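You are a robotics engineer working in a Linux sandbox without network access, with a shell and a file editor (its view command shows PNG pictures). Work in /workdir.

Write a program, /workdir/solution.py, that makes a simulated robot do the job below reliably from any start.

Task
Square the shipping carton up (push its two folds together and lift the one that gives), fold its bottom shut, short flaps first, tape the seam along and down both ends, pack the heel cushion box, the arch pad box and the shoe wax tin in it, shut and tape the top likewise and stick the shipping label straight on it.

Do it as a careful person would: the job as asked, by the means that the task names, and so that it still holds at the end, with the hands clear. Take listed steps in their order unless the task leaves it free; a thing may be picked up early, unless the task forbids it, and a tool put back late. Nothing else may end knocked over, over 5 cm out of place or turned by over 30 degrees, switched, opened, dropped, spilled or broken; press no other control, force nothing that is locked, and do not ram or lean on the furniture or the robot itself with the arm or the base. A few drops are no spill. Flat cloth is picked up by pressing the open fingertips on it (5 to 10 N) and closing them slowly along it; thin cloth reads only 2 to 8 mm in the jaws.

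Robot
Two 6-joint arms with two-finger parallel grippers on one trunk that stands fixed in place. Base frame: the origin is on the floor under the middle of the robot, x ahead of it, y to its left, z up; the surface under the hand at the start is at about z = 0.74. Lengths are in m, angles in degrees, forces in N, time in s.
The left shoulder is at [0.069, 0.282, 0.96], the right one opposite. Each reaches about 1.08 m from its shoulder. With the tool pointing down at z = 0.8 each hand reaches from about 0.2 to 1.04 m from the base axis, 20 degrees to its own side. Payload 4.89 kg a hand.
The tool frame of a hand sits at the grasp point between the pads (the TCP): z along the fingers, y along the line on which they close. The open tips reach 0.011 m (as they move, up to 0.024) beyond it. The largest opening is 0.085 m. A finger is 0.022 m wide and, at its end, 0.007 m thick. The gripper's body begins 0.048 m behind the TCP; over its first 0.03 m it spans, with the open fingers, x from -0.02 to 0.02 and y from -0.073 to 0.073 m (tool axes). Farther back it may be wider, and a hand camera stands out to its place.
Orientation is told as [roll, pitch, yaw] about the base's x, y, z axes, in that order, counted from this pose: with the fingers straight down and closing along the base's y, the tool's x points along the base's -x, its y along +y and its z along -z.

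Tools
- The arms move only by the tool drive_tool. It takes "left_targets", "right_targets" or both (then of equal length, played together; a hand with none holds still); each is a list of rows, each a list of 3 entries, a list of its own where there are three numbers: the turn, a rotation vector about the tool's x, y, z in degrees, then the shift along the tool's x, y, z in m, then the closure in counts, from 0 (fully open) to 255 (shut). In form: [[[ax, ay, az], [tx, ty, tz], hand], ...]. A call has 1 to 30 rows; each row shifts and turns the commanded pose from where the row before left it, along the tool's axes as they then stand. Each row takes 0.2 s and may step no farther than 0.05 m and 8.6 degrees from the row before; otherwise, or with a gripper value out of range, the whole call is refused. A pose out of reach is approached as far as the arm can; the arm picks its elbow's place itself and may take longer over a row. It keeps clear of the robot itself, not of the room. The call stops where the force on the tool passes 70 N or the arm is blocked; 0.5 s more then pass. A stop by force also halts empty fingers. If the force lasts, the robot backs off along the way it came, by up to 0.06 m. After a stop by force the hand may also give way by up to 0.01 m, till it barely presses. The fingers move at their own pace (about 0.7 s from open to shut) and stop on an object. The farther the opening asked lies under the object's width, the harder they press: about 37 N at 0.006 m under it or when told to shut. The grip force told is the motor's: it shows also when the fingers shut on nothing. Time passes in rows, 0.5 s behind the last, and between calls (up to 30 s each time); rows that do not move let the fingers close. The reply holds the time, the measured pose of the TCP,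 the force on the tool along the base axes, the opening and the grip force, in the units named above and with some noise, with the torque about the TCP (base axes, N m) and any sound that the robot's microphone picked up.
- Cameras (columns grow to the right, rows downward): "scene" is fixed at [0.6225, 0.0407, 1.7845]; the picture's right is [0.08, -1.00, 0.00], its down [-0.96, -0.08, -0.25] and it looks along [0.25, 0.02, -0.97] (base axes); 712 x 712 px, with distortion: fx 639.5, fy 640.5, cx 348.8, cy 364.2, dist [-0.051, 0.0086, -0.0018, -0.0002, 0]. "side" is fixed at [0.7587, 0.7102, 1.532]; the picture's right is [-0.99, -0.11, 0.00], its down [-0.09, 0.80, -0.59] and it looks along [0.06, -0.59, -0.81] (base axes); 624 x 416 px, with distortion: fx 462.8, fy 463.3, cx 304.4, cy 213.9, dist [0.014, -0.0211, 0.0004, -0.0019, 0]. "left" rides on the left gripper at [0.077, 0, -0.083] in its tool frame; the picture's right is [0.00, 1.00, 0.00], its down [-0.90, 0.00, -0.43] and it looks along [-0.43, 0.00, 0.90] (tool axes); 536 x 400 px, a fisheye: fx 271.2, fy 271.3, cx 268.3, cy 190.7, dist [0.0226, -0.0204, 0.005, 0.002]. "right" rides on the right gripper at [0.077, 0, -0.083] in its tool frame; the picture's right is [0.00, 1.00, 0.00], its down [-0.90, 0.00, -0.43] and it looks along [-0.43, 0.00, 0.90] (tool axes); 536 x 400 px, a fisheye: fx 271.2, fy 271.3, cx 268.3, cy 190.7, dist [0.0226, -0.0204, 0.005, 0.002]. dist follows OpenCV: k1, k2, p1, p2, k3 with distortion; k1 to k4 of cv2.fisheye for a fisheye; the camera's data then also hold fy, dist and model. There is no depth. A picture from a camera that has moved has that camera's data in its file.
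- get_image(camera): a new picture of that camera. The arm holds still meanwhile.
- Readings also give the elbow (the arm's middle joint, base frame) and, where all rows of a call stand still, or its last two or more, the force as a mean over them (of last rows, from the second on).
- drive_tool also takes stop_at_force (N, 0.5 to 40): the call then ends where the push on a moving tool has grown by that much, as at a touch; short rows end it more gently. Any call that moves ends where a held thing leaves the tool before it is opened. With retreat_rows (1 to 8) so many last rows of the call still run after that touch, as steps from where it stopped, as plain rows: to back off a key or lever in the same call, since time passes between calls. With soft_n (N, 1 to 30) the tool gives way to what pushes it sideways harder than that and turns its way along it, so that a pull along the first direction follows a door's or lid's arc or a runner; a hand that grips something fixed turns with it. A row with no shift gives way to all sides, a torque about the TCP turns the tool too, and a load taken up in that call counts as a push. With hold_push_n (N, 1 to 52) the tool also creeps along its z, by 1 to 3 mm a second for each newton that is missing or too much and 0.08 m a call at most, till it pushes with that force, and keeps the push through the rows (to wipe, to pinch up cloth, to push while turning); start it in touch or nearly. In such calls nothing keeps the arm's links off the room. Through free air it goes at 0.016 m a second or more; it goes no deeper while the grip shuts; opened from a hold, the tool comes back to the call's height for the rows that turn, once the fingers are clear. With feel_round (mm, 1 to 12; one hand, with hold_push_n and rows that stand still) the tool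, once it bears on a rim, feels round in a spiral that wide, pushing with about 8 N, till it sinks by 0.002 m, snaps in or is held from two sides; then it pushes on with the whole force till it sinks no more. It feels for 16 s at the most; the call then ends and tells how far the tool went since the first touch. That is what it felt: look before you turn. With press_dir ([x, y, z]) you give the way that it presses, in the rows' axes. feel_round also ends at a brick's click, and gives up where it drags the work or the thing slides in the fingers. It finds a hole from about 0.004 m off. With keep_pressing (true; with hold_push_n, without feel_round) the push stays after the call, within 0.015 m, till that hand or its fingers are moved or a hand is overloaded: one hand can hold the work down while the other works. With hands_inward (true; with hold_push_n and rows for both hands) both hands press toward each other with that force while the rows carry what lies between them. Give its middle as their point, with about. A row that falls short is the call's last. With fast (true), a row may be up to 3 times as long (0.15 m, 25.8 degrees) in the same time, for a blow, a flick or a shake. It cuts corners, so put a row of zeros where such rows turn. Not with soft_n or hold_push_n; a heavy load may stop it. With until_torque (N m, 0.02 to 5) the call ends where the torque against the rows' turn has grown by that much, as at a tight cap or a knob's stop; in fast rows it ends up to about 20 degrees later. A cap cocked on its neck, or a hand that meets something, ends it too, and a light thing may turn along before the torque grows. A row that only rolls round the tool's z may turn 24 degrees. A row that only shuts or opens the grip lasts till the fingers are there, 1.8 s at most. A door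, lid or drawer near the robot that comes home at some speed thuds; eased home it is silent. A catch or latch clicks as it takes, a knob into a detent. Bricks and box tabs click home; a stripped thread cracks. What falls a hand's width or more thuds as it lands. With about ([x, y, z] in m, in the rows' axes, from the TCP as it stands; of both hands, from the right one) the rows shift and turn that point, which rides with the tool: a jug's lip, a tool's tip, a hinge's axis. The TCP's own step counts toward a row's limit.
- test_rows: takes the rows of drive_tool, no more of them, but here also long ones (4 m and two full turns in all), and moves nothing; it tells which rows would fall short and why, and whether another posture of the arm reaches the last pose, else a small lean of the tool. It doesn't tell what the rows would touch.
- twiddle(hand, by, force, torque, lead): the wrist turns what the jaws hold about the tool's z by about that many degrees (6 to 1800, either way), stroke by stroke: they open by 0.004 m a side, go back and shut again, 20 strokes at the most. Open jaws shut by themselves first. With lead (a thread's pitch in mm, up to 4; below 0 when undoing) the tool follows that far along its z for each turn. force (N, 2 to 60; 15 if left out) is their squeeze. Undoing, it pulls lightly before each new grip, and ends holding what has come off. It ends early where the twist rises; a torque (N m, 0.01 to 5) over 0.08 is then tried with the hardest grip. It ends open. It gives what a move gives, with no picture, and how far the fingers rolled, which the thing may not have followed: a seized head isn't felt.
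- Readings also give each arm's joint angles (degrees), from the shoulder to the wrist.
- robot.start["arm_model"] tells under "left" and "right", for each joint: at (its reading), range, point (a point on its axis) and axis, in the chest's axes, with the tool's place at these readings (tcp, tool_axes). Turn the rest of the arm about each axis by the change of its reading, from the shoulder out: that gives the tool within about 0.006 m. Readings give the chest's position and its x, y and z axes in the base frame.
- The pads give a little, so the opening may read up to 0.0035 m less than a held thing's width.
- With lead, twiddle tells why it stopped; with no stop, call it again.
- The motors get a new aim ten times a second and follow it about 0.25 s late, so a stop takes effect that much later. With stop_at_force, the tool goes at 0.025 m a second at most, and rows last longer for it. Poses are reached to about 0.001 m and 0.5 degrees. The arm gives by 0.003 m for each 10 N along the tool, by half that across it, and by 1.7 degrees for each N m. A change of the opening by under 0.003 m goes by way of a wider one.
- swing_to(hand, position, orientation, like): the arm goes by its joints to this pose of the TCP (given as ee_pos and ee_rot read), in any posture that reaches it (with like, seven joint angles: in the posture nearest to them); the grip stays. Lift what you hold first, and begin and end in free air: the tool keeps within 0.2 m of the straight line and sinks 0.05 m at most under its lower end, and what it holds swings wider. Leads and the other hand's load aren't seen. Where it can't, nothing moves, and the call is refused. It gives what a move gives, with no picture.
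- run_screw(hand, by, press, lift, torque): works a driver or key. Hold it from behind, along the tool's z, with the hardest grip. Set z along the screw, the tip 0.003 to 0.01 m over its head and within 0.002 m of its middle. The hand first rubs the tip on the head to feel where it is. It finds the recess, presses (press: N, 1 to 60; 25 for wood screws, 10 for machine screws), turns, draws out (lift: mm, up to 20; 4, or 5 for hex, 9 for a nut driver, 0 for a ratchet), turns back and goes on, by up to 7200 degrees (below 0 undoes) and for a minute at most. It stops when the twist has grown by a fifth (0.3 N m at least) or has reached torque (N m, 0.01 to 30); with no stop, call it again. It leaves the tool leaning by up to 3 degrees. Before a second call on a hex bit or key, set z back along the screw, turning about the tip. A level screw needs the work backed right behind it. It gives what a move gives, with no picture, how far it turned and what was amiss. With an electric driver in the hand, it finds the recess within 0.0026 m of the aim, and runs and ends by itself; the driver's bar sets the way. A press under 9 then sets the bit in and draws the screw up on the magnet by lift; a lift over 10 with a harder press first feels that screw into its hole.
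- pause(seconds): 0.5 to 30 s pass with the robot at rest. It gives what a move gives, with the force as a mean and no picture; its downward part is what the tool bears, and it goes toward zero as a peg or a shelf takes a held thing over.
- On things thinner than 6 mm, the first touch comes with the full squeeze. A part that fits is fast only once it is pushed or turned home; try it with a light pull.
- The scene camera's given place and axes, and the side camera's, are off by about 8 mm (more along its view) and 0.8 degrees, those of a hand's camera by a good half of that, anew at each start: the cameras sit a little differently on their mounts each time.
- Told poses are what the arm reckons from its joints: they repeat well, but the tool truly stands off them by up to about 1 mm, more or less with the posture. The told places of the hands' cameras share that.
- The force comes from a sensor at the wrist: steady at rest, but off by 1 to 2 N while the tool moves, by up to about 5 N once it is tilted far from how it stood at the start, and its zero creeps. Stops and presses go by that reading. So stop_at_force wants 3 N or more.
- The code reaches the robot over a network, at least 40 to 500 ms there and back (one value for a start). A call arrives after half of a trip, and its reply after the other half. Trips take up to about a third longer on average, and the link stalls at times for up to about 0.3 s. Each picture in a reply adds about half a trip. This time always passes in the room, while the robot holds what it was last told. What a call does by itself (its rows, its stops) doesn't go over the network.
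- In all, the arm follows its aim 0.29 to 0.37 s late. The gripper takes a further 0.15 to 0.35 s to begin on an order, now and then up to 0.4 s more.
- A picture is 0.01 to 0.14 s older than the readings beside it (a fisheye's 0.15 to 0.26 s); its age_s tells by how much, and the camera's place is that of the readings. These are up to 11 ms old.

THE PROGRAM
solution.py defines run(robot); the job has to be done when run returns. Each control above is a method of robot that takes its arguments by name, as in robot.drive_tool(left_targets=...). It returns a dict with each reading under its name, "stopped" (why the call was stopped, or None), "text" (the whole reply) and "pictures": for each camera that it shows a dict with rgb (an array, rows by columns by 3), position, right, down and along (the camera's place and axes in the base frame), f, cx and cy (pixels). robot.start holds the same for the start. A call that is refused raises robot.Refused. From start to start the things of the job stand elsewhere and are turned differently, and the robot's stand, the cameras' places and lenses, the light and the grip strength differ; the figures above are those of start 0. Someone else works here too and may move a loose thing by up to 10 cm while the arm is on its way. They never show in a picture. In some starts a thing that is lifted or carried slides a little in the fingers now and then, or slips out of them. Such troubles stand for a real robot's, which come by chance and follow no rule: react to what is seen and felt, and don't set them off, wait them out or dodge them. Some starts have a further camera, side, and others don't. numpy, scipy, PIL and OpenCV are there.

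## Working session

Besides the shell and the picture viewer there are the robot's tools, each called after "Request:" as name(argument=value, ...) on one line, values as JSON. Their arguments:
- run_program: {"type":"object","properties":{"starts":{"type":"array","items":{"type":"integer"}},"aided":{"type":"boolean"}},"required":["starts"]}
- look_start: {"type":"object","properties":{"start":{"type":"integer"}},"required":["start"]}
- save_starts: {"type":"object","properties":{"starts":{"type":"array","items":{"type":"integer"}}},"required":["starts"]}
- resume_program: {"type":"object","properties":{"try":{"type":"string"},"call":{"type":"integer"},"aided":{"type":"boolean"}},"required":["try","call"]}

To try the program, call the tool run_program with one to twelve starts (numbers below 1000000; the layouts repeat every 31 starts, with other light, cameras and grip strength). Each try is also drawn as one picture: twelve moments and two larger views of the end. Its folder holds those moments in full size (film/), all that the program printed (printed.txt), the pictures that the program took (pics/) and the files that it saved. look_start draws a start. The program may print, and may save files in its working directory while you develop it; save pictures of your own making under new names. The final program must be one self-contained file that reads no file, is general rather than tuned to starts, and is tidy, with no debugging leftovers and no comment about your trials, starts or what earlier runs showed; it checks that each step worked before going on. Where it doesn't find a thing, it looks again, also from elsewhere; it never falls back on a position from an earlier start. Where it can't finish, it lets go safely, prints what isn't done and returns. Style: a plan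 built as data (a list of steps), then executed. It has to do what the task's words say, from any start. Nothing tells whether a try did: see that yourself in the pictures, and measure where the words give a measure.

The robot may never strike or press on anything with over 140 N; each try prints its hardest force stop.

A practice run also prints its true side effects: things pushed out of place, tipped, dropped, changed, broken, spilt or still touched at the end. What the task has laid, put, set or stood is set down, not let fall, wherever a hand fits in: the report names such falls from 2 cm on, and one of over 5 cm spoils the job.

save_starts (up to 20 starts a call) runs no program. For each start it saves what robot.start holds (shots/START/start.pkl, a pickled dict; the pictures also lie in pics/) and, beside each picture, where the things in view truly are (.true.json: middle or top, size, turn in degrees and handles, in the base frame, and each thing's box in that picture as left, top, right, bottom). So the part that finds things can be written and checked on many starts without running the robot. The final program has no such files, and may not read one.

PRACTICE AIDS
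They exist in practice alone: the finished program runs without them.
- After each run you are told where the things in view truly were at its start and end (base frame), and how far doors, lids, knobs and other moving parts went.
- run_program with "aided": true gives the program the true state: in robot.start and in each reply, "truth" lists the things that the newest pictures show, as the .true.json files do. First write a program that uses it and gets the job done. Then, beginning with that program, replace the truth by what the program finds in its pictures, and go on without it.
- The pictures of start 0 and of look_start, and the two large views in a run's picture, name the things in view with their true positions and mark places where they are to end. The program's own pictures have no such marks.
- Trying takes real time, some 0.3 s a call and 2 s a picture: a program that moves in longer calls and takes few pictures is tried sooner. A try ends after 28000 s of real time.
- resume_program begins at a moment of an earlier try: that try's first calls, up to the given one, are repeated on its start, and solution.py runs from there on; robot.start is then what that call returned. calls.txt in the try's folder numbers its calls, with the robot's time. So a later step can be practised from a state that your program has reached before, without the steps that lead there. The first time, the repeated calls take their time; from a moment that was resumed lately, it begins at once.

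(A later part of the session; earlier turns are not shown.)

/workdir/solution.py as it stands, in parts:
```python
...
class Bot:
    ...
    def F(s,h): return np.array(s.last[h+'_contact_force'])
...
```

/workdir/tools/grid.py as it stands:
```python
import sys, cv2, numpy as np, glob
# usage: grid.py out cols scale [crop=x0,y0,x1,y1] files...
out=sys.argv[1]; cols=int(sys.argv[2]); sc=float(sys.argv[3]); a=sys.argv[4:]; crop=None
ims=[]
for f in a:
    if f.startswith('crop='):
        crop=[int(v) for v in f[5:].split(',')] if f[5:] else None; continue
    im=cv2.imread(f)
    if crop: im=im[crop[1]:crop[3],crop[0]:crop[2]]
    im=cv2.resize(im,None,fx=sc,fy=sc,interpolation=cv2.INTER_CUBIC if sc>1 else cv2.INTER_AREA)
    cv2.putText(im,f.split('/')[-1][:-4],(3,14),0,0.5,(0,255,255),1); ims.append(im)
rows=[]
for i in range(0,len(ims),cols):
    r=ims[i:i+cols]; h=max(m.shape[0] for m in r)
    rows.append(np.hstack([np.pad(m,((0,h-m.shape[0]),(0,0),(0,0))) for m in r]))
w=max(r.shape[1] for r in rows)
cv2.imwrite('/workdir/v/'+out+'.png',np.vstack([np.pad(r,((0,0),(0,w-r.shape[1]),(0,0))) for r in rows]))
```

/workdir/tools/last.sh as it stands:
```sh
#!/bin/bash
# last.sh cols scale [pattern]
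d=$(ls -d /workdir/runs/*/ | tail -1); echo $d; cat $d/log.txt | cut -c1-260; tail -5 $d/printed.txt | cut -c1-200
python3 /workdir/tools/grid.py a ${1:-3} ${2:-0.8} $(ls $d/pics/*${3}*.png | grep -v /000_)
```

View /workdir/v/a.png

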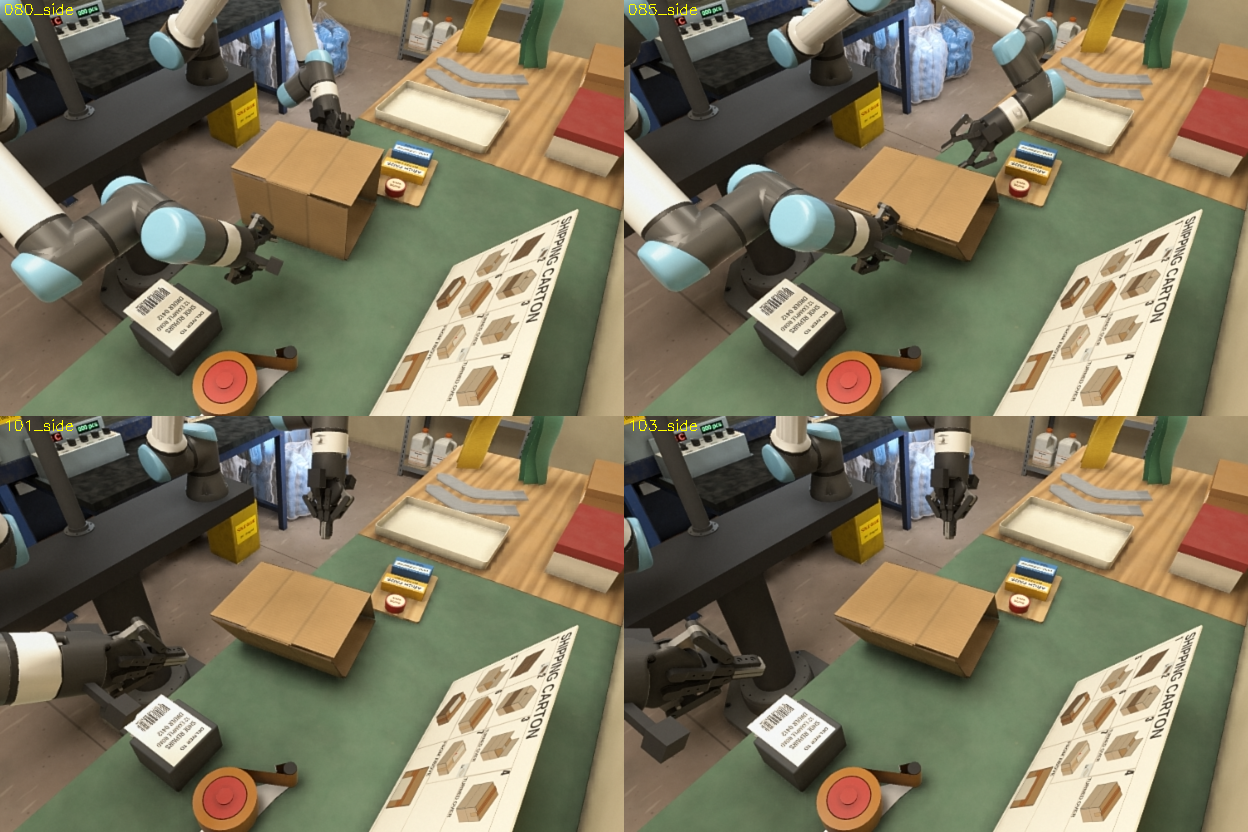

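```bash
cd /workdir; cat > dev/core.py <<'E'
import numpy as np
import cv2
from scipy.optimize import least_squares
from scipy.spatial.transform import Rotation

X, Y, Z = np.eye(3)
EYE = np.eye(3)
HANDS = ('left', 'right')
SIDE = {'left': 1, 'right': -1}
TABLE = 0.74
OPEN = 0.085


class Failure(Exception):
    """A step did not work."""


# ---------------------------------------------------------------- geometry

def vec(*a):
    return np.array(a, float)


def unit(v):
    return np.asarray(v, float) / np.linalg.norm(v)


def cosd(a):
    return np.cos(np.radians(a))


def sind(a):
    return np.sin(np.radians(a))


def wrap(a, period=360):
    return (a + period / 2) % period - period / 2


def rot(axis, deg):
    return Rotation.from_rotvec(unit(axis) * np.radians(deg)).as_matrix()


def turn_between(a, b):
    """Rotation vector (degrees, in a's axes) that takes a to b."""
    return np.degrees(Rotation.from_matrix(a.T @ b).as_rotvec())


def frame(z, x):
    z = unit(z)
    x = unit(x - z * (x @ z))
    return np.column_stack([x, np.cross(z, x), z])


DOWN = np.diag([-1., 1., -1.])


def tip_length(opening):
    """How far the fingertips reach beyond the grasp point."""
    return 0.024 - 0.057 * (1 - np.sqrt(1 - ((opening / 2 - 0.005) / 0.057) ** 2))


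class Pose:
    """Place, axes and finger opening of a hand."""

    def __init__(self, p, R, o):
        self.p, self.R, self.o = np.asarray(p, float), R, o

    @staticmethod
    def tip(point, R, o=0.0):
        return Pose(point - R[:, 2] * tip_length(o), R, o)

    def __add__(self, shift):
        return Pose(self.p + shift, self.R, self.o)

    def opened(self, o):
        return Pose(self.p, self.R, o)

    def back(self, distance):
        return self + -distance * self.R[:, 2]

    def placed(self, origin, Q):
        return Pose(origin + Q @ self.p, Q @ self.R, self.o)


# -------------------------------------------------------------- kinematics

SHOULDER = vec(0.06, -0.42, 0.96)
UPPER, FORE, OFFSET, WRIST, TOOL = 0.425, 0.392, 0.134, 0.1, 0.242
LOW = vec(-100, -80, 13, -50, 14, -171)
HIGH = vec(100, 105, 155, 268, 166, 171)


def mirror(hand):
    return vec(1, -SIDE[hand] * 1., 1)


def joints(hand, pose):
    """Joint angles for a pose, None if out of reach."""
    m = mirror(hand)
    x, z = pose.R[:, 0] * m, pose.R[:, 2] * m
    d = pose.p * m - TOOL * z - SHOULDER
    q1 = np.arctan2(d[1], d[0]) - np.arcsin(min(1, OFFSET / np.hypot(d[0], d[1])))
    a, n = vec(np.cos(q1), np.sin(q1), 0), vec(-np.sin(q1), np.cos(q1), 0)
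    q5 = np.arccos(np.clip(z @ n, -1, 1))
    e = np.cross(z, n) / (np.sin(q5) + 1e-9)
    u, v = (d - WRIST * e) @ a, d[2] - WRIST * e[2]
    q3 = np.arccos(np.clip((u * u + v * v - UPPER ** 2 - FORE ** 2) / (2 * UPPER * FORE), -1, 1))
    q2 = np.arctan2(u, v) - np.arctan2(FORE * np.sin(q3), UPPER + FORE * np.cos(q3))
    q4 = (np.degrees(q2 + q3 - np.arctan2(e @ a, e[2])) + 166) % 360 - 76
    q6 = np.arctan2(np.cross(x, e) @ z, -e @ x)
    q = np.degrees([q1, q2, q3, np.radians(q4), q5, q6])
    return q


def slack(q):
    """Degrees by which the joints stay inside their working range."""
    return min((q - LOW).min(), (HIGH - q).min())


def chain(hand, q):
    """Tool place, tool axes and the arm's links (ends and radius) at these joint angles."""
    q1, q2, q3, q4, q5, q6 = np.radians(q)
    a, n = vec(np.cos(q1), np.sin(q1), 0), vec(-np.sin(q1), np.cos(q1), 0)
    elbow = SHOULDER + UPPER * (np.sin(q2) * a + np.cos(q2) * Z)
    w1 = elbow + FORE * (np.sin(q2 + q3) * a + np.cos(q2 + q3) * Z)
    phi = q2 + q3 - q4 + np.pi / 2
    e, f = np.sin(phi) * a + np.cos(phi) * Z, np.cos(phi) * a - np.sin(phi) * Z
    w = w1 + OFFSET * n + WRIST * e
    z = np.cos(q5) * n + np.sin(q5) * f
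    x = -e * np.cos(q6) + (np.cos(q5) * f - np.sin(q5) * n) * -np.sin(q6)
    m = mirror(hand)
    ends = np.array([(SHOULDER + 0.138 * n, elbow + 0.138 * n), (elbow + 0.138 * n, elbow - 0.02 * n),
                     (elbow + 0.007 * n, w1 + 0.007 * n), (w1 - 0.02 * n, w1 + OFFSET * n),
                     (w1 + OFFSET * n - 0.02 * e, w), (w - 0.02 * z, w + 0.11 * z)]) * m
    x, z = x * m, z * m
    return w * m + TOOL * z, np.column_stack([x, np.cross(z, x), z]), ends


LINK_BALLS = [(i, t, r) for i, (count, r) in enumerate(
    ((9, .06), (4, .06), (11, .046), (5, .046), (4, .044), (5, .042))) for t in np.linspace(0, 1, count)]
LINK_INDEX, LINK_SHARE, LINK_RADIUS = (np.array(c) for c in zip(*LINK_BALLS))


def balls_along(a, b, r, spacing=1.0):
    a, b = np.array(a, float), np.array(b, float)
    count = int(np.linalg.norm(b - a) / max(r * spacing, 0.008)) + 2
    return np.c_[np.linspace(a, b, count), np.full(count, r)]


def hand_balls(o, known={}):
    """The gripper and its camera as balls (x, y, z, radius) in the tool frame."""
    o = round(o, 3)
    if o not in known:
        t, k = tip_length(o), o / OPEN
        parts = [((0, 0, -0.14), (0, 0, -0.105), 0.0385), ((0, -0.02, -0.082), (0, 0.02, -0.082), 0.02),
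                 ((0.084, 0, -0.098), (0.084, 0, -0.098), 0.024), ((0.03, 0, -0.125), (0.08, 0, -0.115), 0.012)]
        for s in (-1, 1):
            for x in (-0.007, 0.007):
                knee = (x, s * (o / 2 + 0.0257), t - 0.051)
                parts += [((x, s * (o / 2 + 0.0035), t - 0.004), (x, s * (o / 2 + 0.0035), t - 0.036), 0.004),
                          ((x, s * (o / 2 + 0.007), t - 0.035), knee, 0.006),
                          (knee, (x, s * (0.0552 + 0.007 * k), -0.0635 - 0.024 * k ** 1.5), 0.007),
                          ((2 * x, s * (o / 2 + 0.0077), t - 0.0445), (2 * x, s * 0.0132, -0.0775), 0.006)]
        known[o] = np.vstack([balls_along(*part, spacing=1.5) for part in parts])
    return known[o]


def arm_balls(hand, q, o, load=None):
    p, R, ends = chain(hand, q)
    links = ends[LINK_INDEX, 0] + (ends[LINK_INDEX, 1] - ends[LINK_INDEX, 0]) * LINK_SHARE[:, None]
    tool = hand_balls(o) if load is None else np.vstack([hand_balls(o), load])
    return np.vstack([np.c_[links, LINK_RADIUS], np.c_[p + tool[:, :3] @ R.T, tool[:, 3]]])


def ball_gap(a, b):
    square = (a[:, :3] ** 2).sum(1)[:, None] + (b[:, :3] ** 2).sum(1) - 2 * a[:, :3] @ b[:, :3].T
    return (np.sqrt(np.maximum(square, 0)) - a[:, 3:] - b[:, 3]).min()


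class Box:
    """A block in the room: middle, axes, edge lengths."""

    def __init__(self, c, R, size):
        self.c, self.R, self.size = np.array(c, float), R, np.array(size, float)

    def gap(self, balls):
        d = np.abs((balls[:, :3] - self.c) @ self.R) - self.size / 2
        return (np.linalg.norm(np.maximum(d, 0), axis=1) + np.minimum(d.max(1), 0) - balls[:, 3]).min()


# ------------------------------------------------------------------ motion

ROW_SHIFT, ROW_TURN, MAX_ROWS = 0.048, 8.4, 30
JOINT_WEIGHT = vec(1.6, 1.6, 1.2, 1, 1, 0.8)


def line(a, b, step=ROW_SHIFT, turn=ROW_TURN, count=None):
    """Poses from a (left out) to b."""
    spin = turn_between(a.R, b.R)
    count = count or row_count(a, b, step, turn)
    return [Pose(a.p + (b.p - a.p) * f, a.R @ Rotation.from_rotvec(np.radians(spin * f)).as_matrix(), b.o)
            for f in np.arange(1, count + 1) / count]


def row_count(a, b, step=ROW_SHIFT, turn=ROW_TURN):
    need = max(np.linalg.norm(b.p - a.p) / step, np.linalg.norm(turn_between(a.R, b.R)) / turn)
    return max(1, int(np.ceil(need - 1e-6)))


class Rig:
    """The two arms, with a model of what stands around them."""

    def __init__(self, robot):
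        self.robot = robot
        self.reading = robot.start
        self.room = {}
        self.load = dict.fromkeys(HANDS)
        self.aim = {h: self.measured(h) for h in HANDS}
        self.random = np.random.default_rng(1)

    def measured(self, hand):
        angles = Rotation.from_euler('xyz', self.reading[hand + '_ee_rot'], degrees=True)
        return Pose(self.reading[hand + '_ee_pos'], angles.as_matrix() @ DOWN, self.opening(hand))

    def opening(self, hand):
        return float(np.clip(self.reading[hand + '_opening'], 0, OPEN))

    def force(self, hand):
        return np.array(self.reading[hand + '_contact_force'])

    def pause(self, seconds=0.5):
        self.reading = self.robot.pause(seconds=seconds)

    def play(self, tracks, may_stop=False, **options):
        """Drives the hands through their rows of poses; tells whether they got through unstopped."""
        length = max(len(t) for t in tracks.values())
        for first in range(0, length, MAX_ROWS):
            targets = {}
            for hand, track in tracks.items():
                rows, at = [], self.aim[hand]
                for i in range(first, min(first + MAX_ROWS, length)):
                    to = track[min(i, len(track) - 1)]
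                    rows.append([turn_between(at.R, to.R).round(4).tolist(), (at.R.T @ (to.p - at.p)).round(6).tolist(),
                                 int(np.clip(round(255 * (1 - to.o / OPEN)), 0, 255))])
                    at = to
                targets[hand + '_targets'], self.aim[hand] = rows, at
            self.reading = self.robot.drive_tool(**targets, **options)
            stopped = self.reading['stopped']
            short = 'out of reach' in self.reading['text']
            if stopped or short or 'hold_push_n' in options or 'soft_n' in options:
                for hand in tracks:
                    self.aim[hand] = self.measured(hand).opened(self.aim[hand].o)
            if short:
                raise Failure('a hand fell short of its aim')
            if stopped:
                if may_stop or 'stop_at_force' in options:
                    return False
                raise Failure('a move was stopped: %s' % stopped)
        return True

    def move(self, *stations, step=ROW_SHIFT, turn=ROW_TURN, dwell=0, **options):
        """Straight moves through stations, each a dict of hand: pose."""
        hands = [h for h in HANDS if any(h in s for s in stations)]
        tracks = {h: [self.aim[h]] for h in hands}
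        for station in stations:
            pairs = {h: (tracks[h][-1], station.get(h, tracks[h][-1])) for h in hands}
            count = max(row_count(a, b, step, turn) for a, b in pairs.values())
            for h, (a, b) in pairs.items():
                tracks[h] += line(a, b, count=count)
        return self.play({h: t[1:] + t[-1:] * dwell for h, t in tracks.items()}, **options)

    def grip(self, **openings):
        return self.move({h: self.aim[h].opened(o) for h, o in openings.items()}, may_stop=True)

    def body(self, hand, pose=None):
        pose = pose or self.aim[hand]
        return arm_balls(hand, joints(hand, pose), pose.o, self.load[hand])

    def room_gap(self, balls, ignore=()):
        return min(box.gap(balls) for name, box in self.room.items() if name not in ignore)

    def travel(self, goals, margin=0.025):
        """Brings hands to their goal poses on ways that keep clear of the room and of each other."""
        for hand, goal in goals.items():
            if slack(joints(hand, goal)) < -6:
                raise Failure('a pose is out of reach for the %s hand' % hand)
        for order in (list(goals), list(goals)[::-1]):
            where, tracks = dict(self.aim), {}
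            for hand in order:
                other = HANDS[hand == 'left']
                way = self.find_way(hand, where[hand], goals[hand], self.body(other, where[other]), margin)
                if way is None:
                    break
                tracks[hand], where[hand] = way, goals[hand]
            else:
                return self.play(self.interleave(tracks, margin))
        raise Failure('no clear way for the arms')

    def interleave(self, tracks, margin):
        """Lets the second hand start as early as it can without meeting the first."""
        if len(tracks) < 2:
            return tracks
        (a, first), (b, second) = tracks.items()
        balls_a, balls_b = [self.body(a, p) for p in first], [self.body(b, p) for p in second]
        least = min(margin, ball_gap(balls_a[-1], balls_b[-1]), ball_gap(self.body(a), self.body(b))) - 0.003
        for wait in range(0, len(first), 3):
            if all(ball_gap(balls_a[min(i + wait, len(first) - 1)], balls_b[min(i, len(second) - 1)]) > least
                   for i in range(max(len(second), len(first) - wait))):
                break
        else:
            wait = len(first)
        return {a: first, b: [self.aim[b]] * wait + second}

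    def find_way(self, hand, start, goal, other, margin):
        """Rows of poses from start to goal, found in joint space; None if there is no way."""
        def gaps(q, o):
            balls = arm_balls(hand, q, o, self.load[hand])
            return np.array([ball_gap(balls, other)] + [box.gap(balls) for box in self.room.values()])

        def clear(q):
            ease = min(np.abs(q - q0).max(), np.abs(q - q1).max()) * 0.002
            return all((gaps(q, o) >= np.minimum(margin, least + ease)).all() for o in openings)

        def free(a, b):
            count = int(np.abs((b - a) * JOINT_WEIGHT).max() / 2.5) + 2
            shares = np.linspace(0, 1, count)[1:]
            return all(clear(a + (b - a) * f) for f in np.r_[shares[2::4], np.delete(shares, np.s_[2::4])])

        def length(path):
            return sum(np.linalg.norm((b - a) * JOINT_WEIGHT) for a, b in zip(path, path[1:]))

        def escapes(pose):
            shifts = [Z * 0.04, Z * 0.1, Z * 0.2, Z * 0.3, -0.07 * pose.R[:, 2], -0.14 * pose.R[:, 2] + 0.05 * Z,
                      vec(-0.1, 0, 0.12), vec(-0.15, 0.1 * SIDE[hand], 0.22), vec(0, 0.1 * SIDE[hand], 0.1)]
            found = [joints(hand, pose + s) for s in shifts]
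            return [joints(hand, pose)] + [q for q in found if slack(q) > 0]

        q0, q1 = joints(hand, start), joints(hand, goal)
        openings = {start.o, goal.o} if self.load[hand] is None else {self.opening(hand)}
        least = np.min([gaps(q, o) for q in (q0, q1) for o in openings], axis=0) - 0.003
        if least[0] < -0.003:
            return None
        outs = [q for q in escapes(start) if free(q0, q)]
        ins = [q for q in escapes(goal) if free(q, q1)]
        paths = sorted(([q0, a, b, q1] for a in outs for b in ins), key=length)
        path = next((p for p in paths if free(p[1], p[2])), None)
        for _ in range(400 if path is None and outs and ins else 0):
            a, b = outs[self.random.integers(len(outs))], ins[self.random.integers(len(ins))]
            middle = (a + b) / 2 + self.random.normal(0, 1, 6) * vec(15, 15, 18, 25, 25, 30)
            if slack(middle) > 0 and clear(middle) and free(a, middle) and free(middle, b):
                path = [q0, a, middle, b, q1]
                break
        if path is None:
            return None
        rows, last = [], start
        fine = [a + (b - a) * f for a, b in zip(path, path[1:])
                for f in np.linspace(0, 1, int(np.abs((b - a) * JOINT_WEIGHT).max() / 0.7) + 2)[1:]]
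        poses = [Pose(*chain(hand, q)[:2], goal.o) for q in fine[:-1]] + [goal]
        corners = [np.abs(q[None] - np.array(path[1:-1])).max(1).min() < 1e-9 for q in fine]
        for pose, following, corner in zip(poses, poses[1:], corners):
            if row_count(last, following) > 1 or (corner and row_count(last, pose, 0.01, 2) > 1):
                rows.append(pose)
                last = pose
        return rows + line(last, goal)
E
cat > dev/dbg.py <<'E'

# ---- development helpers
_log=open('log.txt','w')
def print(*a): _log.write(' '.join(str(v) for v in a)+'\n'); _log.flush()
np.set_printoptions(precision=4,suppress=True,linewidth=200)
def show(r,tag='',hs=HANDS):
    l=r.reading; out='%s t=%.1f'%(tag,l['t'])
    for h in hs: out+=' |%s %s F%s o%.1f'%(h[0],' '.join('%.1f'%(v*1000) for v in l[h+'_ee_pos']),' '.join('%.1f'%v for v in l[h+'_contact_force']),l[h+'_opening']*1000)
    if l.get('stopped'): out+=' STOP '+str(l['stopped'])[:110]
    for ln in l['text'].split('\n'):
        if 'sound' in ln or 'hear' in ln: out+=' '+ln
    print(out)
def truth(r):
    T=r.reading.get('truth') or []
    return {t['name']:t for t in T}
WATCH=['shipping carton']
def tell(r,tag=''):
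    o=[]
    for n,t in truth(r).items():
        m=n.replace('shipping ','').replace('carton ','')
        if 'now' in t and abs(t['now'])<0.6: pass
        elif 'now' in t: o.append('%s=%.0f'%(''.join(w[0] for w in m.split()),t['now']))
        elif n in WATCH: o.append('%s%s y%s t%s'%(m,t['centre'],t.get('yaw'),t.get('tilt')))
    print('  T',tag,' '.join(sorted(o)))
def pic(r,cam):
    x=r.robot.get_image(camera=cam)
    if 'left_ee_pos' in x: r.reading=x
    return x['pictures'][cam]
def guarded(f):
    def run(robot):
        r=Rig(robot)
        try: f(r)
        except Failure as e:
            print('FAIL',e); show(r); print([l for l in r.reading['text'].split('\n') if 'reach' in l]); tell(r); pic(r,'side')
    return run
def room2(r):
    r.room={'table':Box((1.1,0,TABLE-0.1),EYE,(1.05,3,0.2)),'feeder':Box((0.712,-0.34,0.778),EYE,(0.145,0.12,0.076)),
      'gun':Box((0.888,-0.405,0.769),EYE,(0.125,0.31,0.058)),'board':Box((0.865,0.37,0.765),rot(Z,9),(0.15,0.22,0.05)),'card':Box((1.2,0,0.9),EYE,(0.25,0.7,0.32))}
E
cat > tools/b.sh <<'E'
#!/bin/bash
cat /workdir/dev/core.py /workdir/dev/dbg.py "$@" > /workdir/solution.py; python3 -m py_compile /workdir/solution.py && echo built
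E
cat > tools/dry.py <<'E'
# dry.py left_pos left_rot left_open right_pos right_rot right_open | or state file
import sys,os,json,time,pickle
src=open('/workdir/solution.py').read(); os.chdir('/tmp')
ns={}; exec(compile(src,'solution.py','exec'),ns)
import builtins; ns['print']=builtins.print; globals().update({k:v for k,v in ns.items() if k not in('print','__builtins__','run')})
class Fake:
    class Refused(Exception): pass
    def __init__(s,st):
        s.t=0; s.n=0; s.P={h:Pose(st[h+'_ee_pos'],Rotation.from_euler('xyz',st[h+'_ee_rot'],degrees=True).as_matrix()@DOWN,st[h+'_opening']) for h in HANDS}; s.start=s.rd(); s.rig=None
    def rd(s):
        d={'t':s.t,'stopped':None,'text':'','truth':[],'pictures':{c:None for c in('side','scene','left','right')}}
        for h in HANDS:
            d[h+'_ee_pos']=s.P[h].p.tolist(); d[h+'_ee_rot']=Rotation.from_matrix(s.P[h].R@DOWN).as_euler('xyz',degrees=True).tolist(); d[h+'_opening']=s.P[h].o; d[h+'_contact_force']=[0,0,0]; d[h+'_ft_torque']=[0,0,0]; d[h+'_grip_force']=0; d[h+'_joint angles']=[]
        return d
    def pause(s,seconds): s.t+=seconds; return s.rd()
    def get_image(s,camera): return s.rd()
    def drive_tool(s,left_targets=None,right_targets=None,**kw):
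        T={h:t for h,t in zip(HANDS,(left_targets,right_targets)) if t}; s.n+=1; n=len(next(iter(T.values()))); worst={}
        f=sys._getframe()
        while f and 'self' not in f.f_locals or not hasattr(f.f_locals.get('self'),'room'): f=f.f_back
        rig=f.f_locals['self']
        while f.f_back and f.f_code.co_name in('play','move','travel','grip'): f=f.f_back
        for i in range(n):
            for h,t in T.items():
                a,d,g=t[i]; P=s.P[h]; k=3 if kw.get('fast') else 1
                assert np.linalg.norm(d)<=0.05*k and np.linalg.norm(a)<=8.6*k,(a,d)
                q0=joints(h,P); s.P[h]=P=Pose(P.p+P.R@d,P.R@Rotation.from_rotvec(np.radians(a)).as_matrix(),OPEN*(1-g/255)); q=joints(h,P)
                if slack(q)<0: worst[h+' limit']=np.round(q)
                if np.abs(q-q0).max()>30*k: worst[h+' jump']=np.round(q-q0)
            B={h:rig.body(h,s.P[h]) for h in HANDS}
            G={'arms':ball_gap(*B.values())}; G.update({h[0]+'-'+k:b.gap(B[h]) for h in T for k,b in rig.room.items()})
            for k,v in G.items():
                if v<0.012: worst[k]=round(float(min(v,worst.get(k,1))),4)
        s.t+=0.2*n+0.8
        if worst: print('   !! call',s.n,f.f_code.co_name,'line',f.f_lineno,worst)
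        return s.rd()
if __name__=='__main__':
    a=sys.argv[1]
    st=pickle.load(open(a,'rb')) if a.endswith('.pkl') else json.load(open(a))
    t=time.process_time(); F=Fake(st); ns['run'](F); print('calls',F.n,'sim',round(F.t),'cpu',round(time.process_time()-t,1))
E
cat > /tmp/t.py <<'E'
exec(open('/workdir/dev/core.py').read())
import pickle
st=pickle.load(open('/workdir/shots/5/start.pkl','rb'))
class R: start=st
r=Rig(R)
for h in HANDS:
    print(joints(h,r.aim[h]).round(1),st[h+'_joint angles'])
    rng=np.random.default_rng(0)
    for i in range(3):
        q=rng.uniform(LOW,HIGH); q[1]=30;q[2]=80; p,Rm,_=chain(h,q); print(np.abs(joints(h,Pose(p,Rm,0))-q).round(3))
print(len(hand_balls(0.05)))
E
python3 /tmp/t.py; cat runs/012_start2/pics/080_side.json | head -40; ls pics | head
```

```text
[-17.    4.7 107.4 112.1  90.  -17. ] [-17.0, 4.7, 0.0, 107.3, 112.1, 90.0, -17.0]
[0. 0. 0. 0. 0. 0.]
[0. 0. 0. 0. 0. 0.]
[0. 0. 0. 0. 0. 0.]
[ 23.2  16.9  90.4 107.3  90.   23.2] [23.2, 16.8, 0.0, 90.4, 107.3, 90.0, 23.2]
[0. 0. 0. 0. 0. 0.]
[0. 0. 0. 0. 0. 0.]
[0. 0. 0. 0. 0. 0.]
107
{"position": [1.1666, -0.5444, 1.4809], "right": [0.8195, 0.573, 0.0], "down": [0.3988, -0.5704, -0.7181], "along": [-0.4115, 0.5885, -0.696], "f": 412.8, "cx": 304.4, "cy": 213.9, "fy": 413.3, "dist": [0.014, -0.0211, 0.0004, -0.0019, 0], "model": "radial", "age_s": 0.113}
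```

```bash
cd /workdir; cat > dev/ops.py <<'E'

def squeeze_pose(hand,out,kap=45,pitch=45,o=0.05):
    s=SIDE[hand]; R=frame(vec(cosd(pitch),0,-sind(pitch))*cosd(kap)-s*Y*sind(kap),s*Y)
    return Pose.tip(s*Y*(0.1135+out)+R[:,0]*0.011,R,o)
def squeeze(c,Q,out,**k): return {h:squeeze_pose(h,out,**k).placed(c,Q) for h in HANDS}
def flap_pose(c,n,half,top,ang,r,R,out=0.0,along=0,o=0.0):
    u=Z*cosd(ang)-n*sind(ang); m=n*cosd(ang)+Z*sind(ang)
    P=c+n*half+Z*top+u*r+m*(0.0035+out)+along
    corners=np.array([R@vec(x,y,0) for x in(-.011,.011) for y in(-.007-o/2,.007+o/2)])
    return Pose.tip(P-m*(corners@m).min(),R,o)
E
cat > dev/e4.py <<'E'
@guarded
def run(r):
    room2(r)
    c=vec(0.737,0.091,0.8335); Q=rot(Z,9.3)
    r.room['carton']=Box(c,Q,(0.282,0.23,0.19))
    r.move({'left':r.aim['left']+vec(-0.02,0,0.015),'right':r.aim['right']+vec(0,0,0.05)},{'left':r.aim['left']+vec(-0.09,0,0.06)})
    r.travel(squeeze(c,Q,0.03)); show(r,'pre')
    r.move(squeeze(c,Q,-0.005),step=0.01); show(r,'sq'); tell(r); pic(r,'side'); del r.room['carton']
    W=[]
    for f in np.linspace(0,1,13):
        cc=c*(1-f)+vec(0.74,0.03,0)*f; cc[2]=0.74+0.141*sind(90*f)+0.0935*cosd(90*f)+0.015
        W.append(squeeze(cc,rot(Z,9.3*(1-f))@rot(Y,90*f),-0.005))
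    r.move(*W); show(r,'up'); tell(r)
    c=vec(0.74,0.03,0.881); Q=rot(Y,90)
    r.move(squeeze(c,Q,-0.005),step=0.005); show(r,'down'); tell(r)
    r.move(squeeze(c,Q,0.025),step=0.01); show(r,'rel'); tell(r); pic(r,'side')
    r.room['carton']=Box(c,EYE,(0.19,0.23,0.282))
    c=vec(0.74,0.03,0.74); top=0.141+0.047
    FP=lambda ang,out=0: {h:flap_pose(c,SIDE[h]*Y,0.11,top,ang,0.06,rot(Y,-15)@frame(-Z*cosd(22)-SIDE[h]*Y*sind(22),SIDE[h]*Y),out) for h in HANDS}
    r.travel(FP(0,out=0.025)); show(r); del r.room['carton']
    cur=0
    for ang,t in((90,0),(90,8),(115,0),(115,8)):
        r.move(*[FP(a) for a in np.linspace(cur,ang,8)]); show(r,ang); tell(r)
        if t: r.pause(t); tell(r)
        if ang==115 and t: pic(r,'side')
        r.move(*[FP(a) for a in np.linspace(ang,10,8)]); tell(r,'rel'); cur=10
    pic(r,'side'); tell(r)
E
tools/b.sh dev/ops.py dev/e4.py
cat > /tmp/s.json <<'E'
{"left_ee_pos":[0.598,0.07,0.76],"left_ee_rot":[0,-55,0],"left_opening":0,"right_ee_pos":[0.72,-0.217,0.84],"right_ee_rot":[15,0,-90],"right_opening":0}
E
python3 tools/dry.py /tmp/s.json | grep -v "^  T"
```

```text
built
   !! call 1 run line 419 {'l-table': 0.0064, 'l-carton': -0.0151}
pre t=7.8 |l 705.6 253.7 838.2 F0.0 0.0 0.0 o50.0 |r 759.1 -73.3 838.2 F0.0 0.0 0.0 o50.0
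   !! call 3 run line 421 {'l-carton': -0.0048, 'r-carton': -0.0048}
sq t=9.4 |l 711.3 219.2 838.2 F0.0 0.0 0.0 o50.0 |r 753.5 -38.7 838.2 F0.0 0.0 0.0 o50.0
up t=12.8 |l 744.7 160.7 900.7 F0.0 0.0 0.0 o50.0 |r 744.7 -100.7 900.7 F0.0 0.0 0.0 o50.0
down t=14.2 |l 744.7 160.7 885.7 F0.0 0.0 0.0 o50.0 |r 744.7 -100.7 885.7 F0.0 0.0 0.0 o50.0
rel t=15.6 |l 744.7 190.7 885.7 F0.0 0.0 0.0 o50.0 |r 744.7 -130.7 885.7 F0.0 0.0 0.0 o50.0
 t=18.8 |l 734.3 187.6 1009.3 F0.0 0.0 0.0 o0.0 |r 734.3 -127.6 1009.3 F0.0 0.0 0.0 o0.0
90 t=21.2 |l 734.3 88.9 958.6 F0.0 0.0 0.0 o0.0 |r 734.3 -28.9 958.6 F0.0 0.0 0.0 o0.0
90 t=26.0 |l 734.3 88.9 958.6 F0.0 0.0 0.0 o0.0 |r 734.3 -28.9 958.6 F0.0 0.0 0.0 o0.0
115 t=38.8 |l 734.3 89.0 935.8 F0.0 0.0 0.0 o0.0 |r 734.3 -29.0 935.8 F0.0 0.0 0.0 o0.0
115 t=43.6 |l 734.3 89.0 935.8 F0.0 0.0 0.0 o0.0 |r 734.3 -29.0 935.8 F0.0 0.0 0.0 o0.0
calls 15 sim 54 cpu 0.9
```

Request:
resume_program(try="010_start2", call=52, aided=true)

```text
start 2: the program ran to its end; ended at 171 s after 21 calls; force stops 0; side effects: none; picture: runs/013_start2/film.png
truly, at the start (base frame, m): shipping carton middle [0.788, 0.07, 0.742], turned -90.0 degrees; heel cushion box middle [0.853, 0.449, 0.767], turned -171.0 degrees; shipping carton inside top [0.743, 0.07, 0.833], turned -90.0 degrees; arch pad box middle [0.865, 0.37, 0.764], turned -171.0 degrees; shoe wax tin middle [0.877, 0.292, 0.761], turned -171.0 degrees; shipping label middle [0.709, -0.34, 0.815], turned -90.0 degrees; shipping carton back bottom flap middle [0.692, -0.11, 0.752], turned to 0.0 degrees (shut 90.0, open 0.0); shipping carton right bottom flap middle [0.696, -0.13, 0.745], turned to -0.0 degrees (shut 90.0, open 0.0); shipping carton back wall middle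 [0.788, -0.11, 0.752], turned to 178.0 degrees (shut 90.0, open 0.0); shipping carton right wall middle [0.788, -0.13, 0.745], turned to 2.0 degrees (shut 90.0, open 0.0); label feeder middle [0.723, -0.34, 0.777], turned -90.0 degrees; shipping carton back top flap middle [0.884, -0.11, 0.752], turned to 0.0 degrees (shut 90.0, open 0.0); shipping carton right top flap middle [0.88, -0.13, 0.745], turned to -0.0 degrees (shut 90.0, open 0.0); shipping carton front bottom flap middle [0.692, 0.07, 0.742], turned to 0.0 degrees (shut 90.0, open 0.0); shipping carton left bottom flap middle [0.696, 0.09, 0.749], turned to 0.0 degrees (shut 90.0, open 0.0); shipping carton left wall middle [0.788, 0.09, 0.749], turned to 2.0 degrees (shut 90.0, open 0.0)
truly, at the end (base frame, m): shipping carton middle [0.648, 0.029, 0.881], turned -92.0 degrees; heel cushion box middle [0.853, 0.449, 0.767], turned -171.0 degrees; shipping carton inside top [0.74, 0.026, 0.926], turned -92.0 degrees; arch pad box middle [0.865, 0.37, 0.764], turned -171.0 degrees; shoe wax tin middle [0.877, 0.292, 0.761], turned -171.0 degrees; shipping label middle [0.709, -0.34, 0.815], turned -90.0 degrees; shipping carton right bottom flap middle [0.739, -0.045, 0.948], turned to 64.7 degrees (shut 90.0, open 0.0); shipping carton left bottom flap middle [0.742, 0.095, 0.946], turned to 67.7 degrees (shut 90.0, open 0.0); shipping carton left wall middle [0.744, 0.137, 0.881], turned to 89.1 degrees (shut 90.0, open 0.0); shipping carton right wall middle [0.737, -0.087, 0.881], turned to 89.1 degrees (shut 90.0, open 0.0); shipping carton front bottom flap middle [0.648, 0.029, 0.978], turned to 0.0 degrees (shut 90.0, open 0.0); shipping carton back bottom flap middle [0.832, 0.021, 0.978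], turned to -0.0 degrees (shut 90.0, open 0.0); shipping carton back wall middle [0.832, 0.021, 0.881], turned to 90.9 degrees (shut 90.0, open 0.0); shipping carton left top flap middle [0.744, 0.137, 0.789], turned to -0.0 degrees (shut 90.0, open 0.0); shipping carton right top flap middle [0.737, -0.087, 0.789], turned to -0.0 degrees (shut 90.0, open 0.0); shipping carton front top flap middle [0.649, 0.029, 0.785], turned to 0.9 degrees (shut 90.0, open 0.0)
truly, parts that move: shipping carton back bottom flap turns from 90 (shut) to 0 (open) degrees: 0 at the start, 0 to 0 on the way, -0 at the end; shipping carton right bottom flap turns from 90 (shut) to 0 (open) degrees: -0 at the start, -0 to 108.3 on the way, 64.7 at the end; shipping carton back wall turns from 90 (shut) to 0 (open) degrees: 178 at the start, 88.4 to 178 on the way, 90.9 at the end; shipping carton right wall turns from 90 (shut) to 0 (open) degrees: 2 at the start, 2 to 91.6 on the way, 89.1 at the end; shipping carton back top flap turns from 90 (shut) to 0 (open) degrees: 0 at the start, -0.2 to 0 on the way, -0.2 at the end; shipping carton right top flap turns from 90 (shut) to 0 (open) degrees: -0 at the start, -0 to -0 on the way, -0 at the end; shipping carton front bottom flap turns from 90 (shut) to 0 (open) degrees: 0 at the start, 0 to 0 on the way, 0 at the end; shipping carton left bottom flap turns from 90 (shut) to 0 (open) degrees: 0 at the start, 0 to 113 on the way, 67.7 at the end
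```

```bash
cd /workdir; stat -c %y solution.py; tools/last.sh 2 1.0
```

```text
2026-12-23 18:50:53.258617956 +0000
/workdir/runs/013_start2/
pre t=121.5 |l 705.7 253.8 836.4 F1.4 -3.9 3.4 o49.7 |r 759.2 -72.8 838.2 F-1.5 0.4 -1.3 o50.5
sq t=123.2 |l 710.8 224.2 836.5 F-1.5 10.5 3.0 o50.0 |r 754.8 -43.6 838.9 F0.8 -13.8 0.0 o50.8
  T  bw=90 carton[0.738, 0.091, 0.742] y-81.0 t0 ftf=1 lw=90 rw=90
up t=127.0 |l 746.1 165.9 898.8 F0.1 13.1 1.7 o50.5 |r 745.5 -105.3 900.6 F-1.8 -13.7 -1.2 o50.8
  T  bw=88 carton[0.65, 0.029, 0.894] y-91.0 t90 lw=92 rw=92
down t=128.4 |l 746.2 165.0 886.4 F1.1 11.3 7.3 o50.8 |r 745.4 -106.1 887.1 F-1.9 -15.1 2.2 o51.3
  T  bw=89 carton[0.649, 0.029, 0.882] y-91.0 t90 lw=91 rw=91
rel t=129.9 |l 744.9 190.5 883.8 F0.0 -0.8 1.6 o49.7 |r 743.9 -130.2 885.5 F-1.0 0.8 -0.2 o50.5
  T  bw=89 carton[0.649, 0.03, 0.881] y-91.0 t90 lw=91 rw=91
 t=133.8 |l 735.6 187.5 1008.0 F-0.5 -1.2 2.1 o0.0 |r 734.0 -126.8 1009.5 F0.0 -0.5 -0.3 o0.0
90 t=136.2 |l 735.5 89.5 959.7 F-0.7 2.0 6.9 o0.0 |r 734.0 -28.7 960.7 F-0.7 -2.3 2.6 o0.0
  T  bw=89 carton[0.649, 0.021, 0.881] y-91.0 t90 ftf=1 lbf=84 lw=91 rbf=85 rw=91
  T rel bw=89 carton[0.649, 0.021, 0.881] y-91.0 t90 ftf=1 lbf=42 lw=91 rbf=43 rw=91
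90 t=141.2 |l 734.9 89.6 959.3 F0.3 1.2 7.1 o0.0 |r 733.8 -28.3 960.1 F0.2 -1.5 3.6 o0.0
  T  bw=91 carton[0.649, 0.027, 0.881] y-92.0 t90 ftf=1 lbf=85 lw=89 rbf=86 rw=89
  T  bw=91 carton[0.649, 0.027, 0.881] y-92.0 t90 ftf=1 lbf=86 lw=89 rbf=86 rw=89
  T rel bw=91 carton[0.649, 0.027, 0.881] y-92.0 t90 ftf=1 lbf=50 lw=89 rbf=50 rw=89
115 t=154.8 |l 734.9 88.9 936.4 F-0.7 -0.9 6.9 o0.0 |r 733.9 -28.1 937.6 F-0.8 -0.1 3.4 o0.0
  T  bw=91 carton[0.649, 0.029, 0.881] y-92.0 t90 ftf=1 lbf=113 lw=89 rbf=108 rw=89
  T rel bw=91 carton[0.648, 0.029, 0.881] y-92.0 t90 ftf=1 lbf=58 lw=89 rbf=56 rw=89
115 t=159.8 |l 735.2 88.8 936.3 F0.0 -1.4 7.1 o0.0 |r 734.3 -27.9 937.1 F-0.5 -0.2 2.6 o0.0
  T  bw=91 carton[0.649, 0.029, 0.881] y-92.0 t90 ftf=1 lbf=113 lw=89 rbf=108 rw=89
  T  bw=91 carton[0.649, 0.029, 0.881] y-92.0 t90 ftf=1 lbf=113 lw=89 rbf=108 rw=89
  T rel bw=91 carton[0.648, 0.029, 0.881] y-92.0 t90 ftf=1 lbf=68 lw=89 rbf=65 rw=89
  T  bw=91 carton[0.648, 0.029, 0.881] y-92.0 t90 ftf=1 lbf=68 lw=89 rbf=65 rw=89
```

View /workdir/v/a.png

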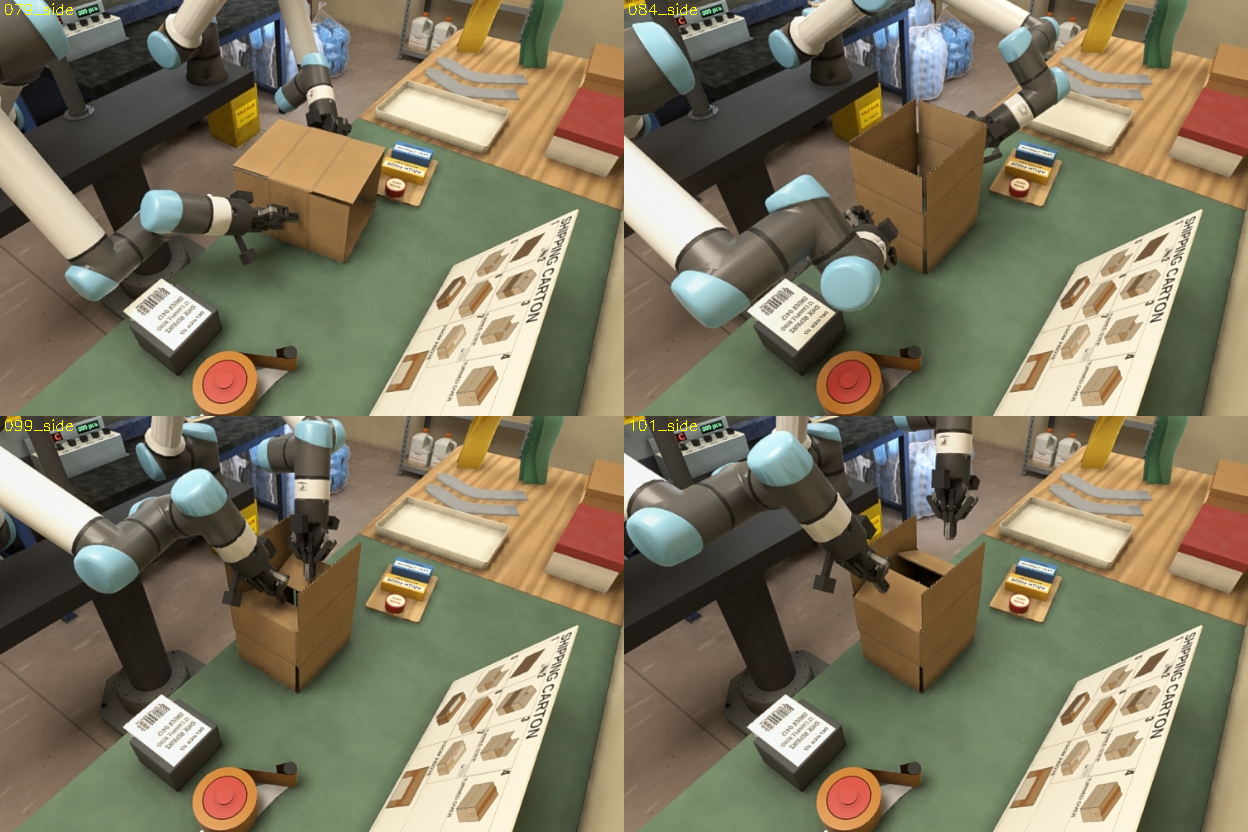

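```bash
cd /workdir; ls runs/003_start2/pics runs/004_start2/pics v | head -80
```

```text
runs/003_start2/pics:
000_left.json
000_left.png
000_right.json
000_right.png
000_scene.json
000_scene.png
000_side.json
000_side.png
002_right.json
002_right.png
004_right.json
004_right.png
007_right.json
007_right.png
009_right.json
009_right.png
012_right.json
012_right.png
014_right.json
014_right.png
017_scene.json
017_scene.png

runs/004_start2/pics:
000_left.json
000_left.png
000_right.json
000_right.png
000_scene.json
000_scene.png
000_side.json
000_side.png
010_side.json
010_side.png
011_left.json
011_left.png
012_right.json
012_right.png
015_side.json
015_side.png
020_side.json
020_side.png
024_side.json
024_side.png
025_scene.json
025_scene.png
027_side.json
027_side.png
030_side.json
030_side.png

v:
a.png
b.png
card.png
gun.png
mont0.png
mont1.png
mont2.png
```

```bash
cd /workdir; python3 tools/grid.py a 3 1.0 runs/003_start2/pics/0{02,04,07,09,12,14}_right.png
```

```text
(no output)
```

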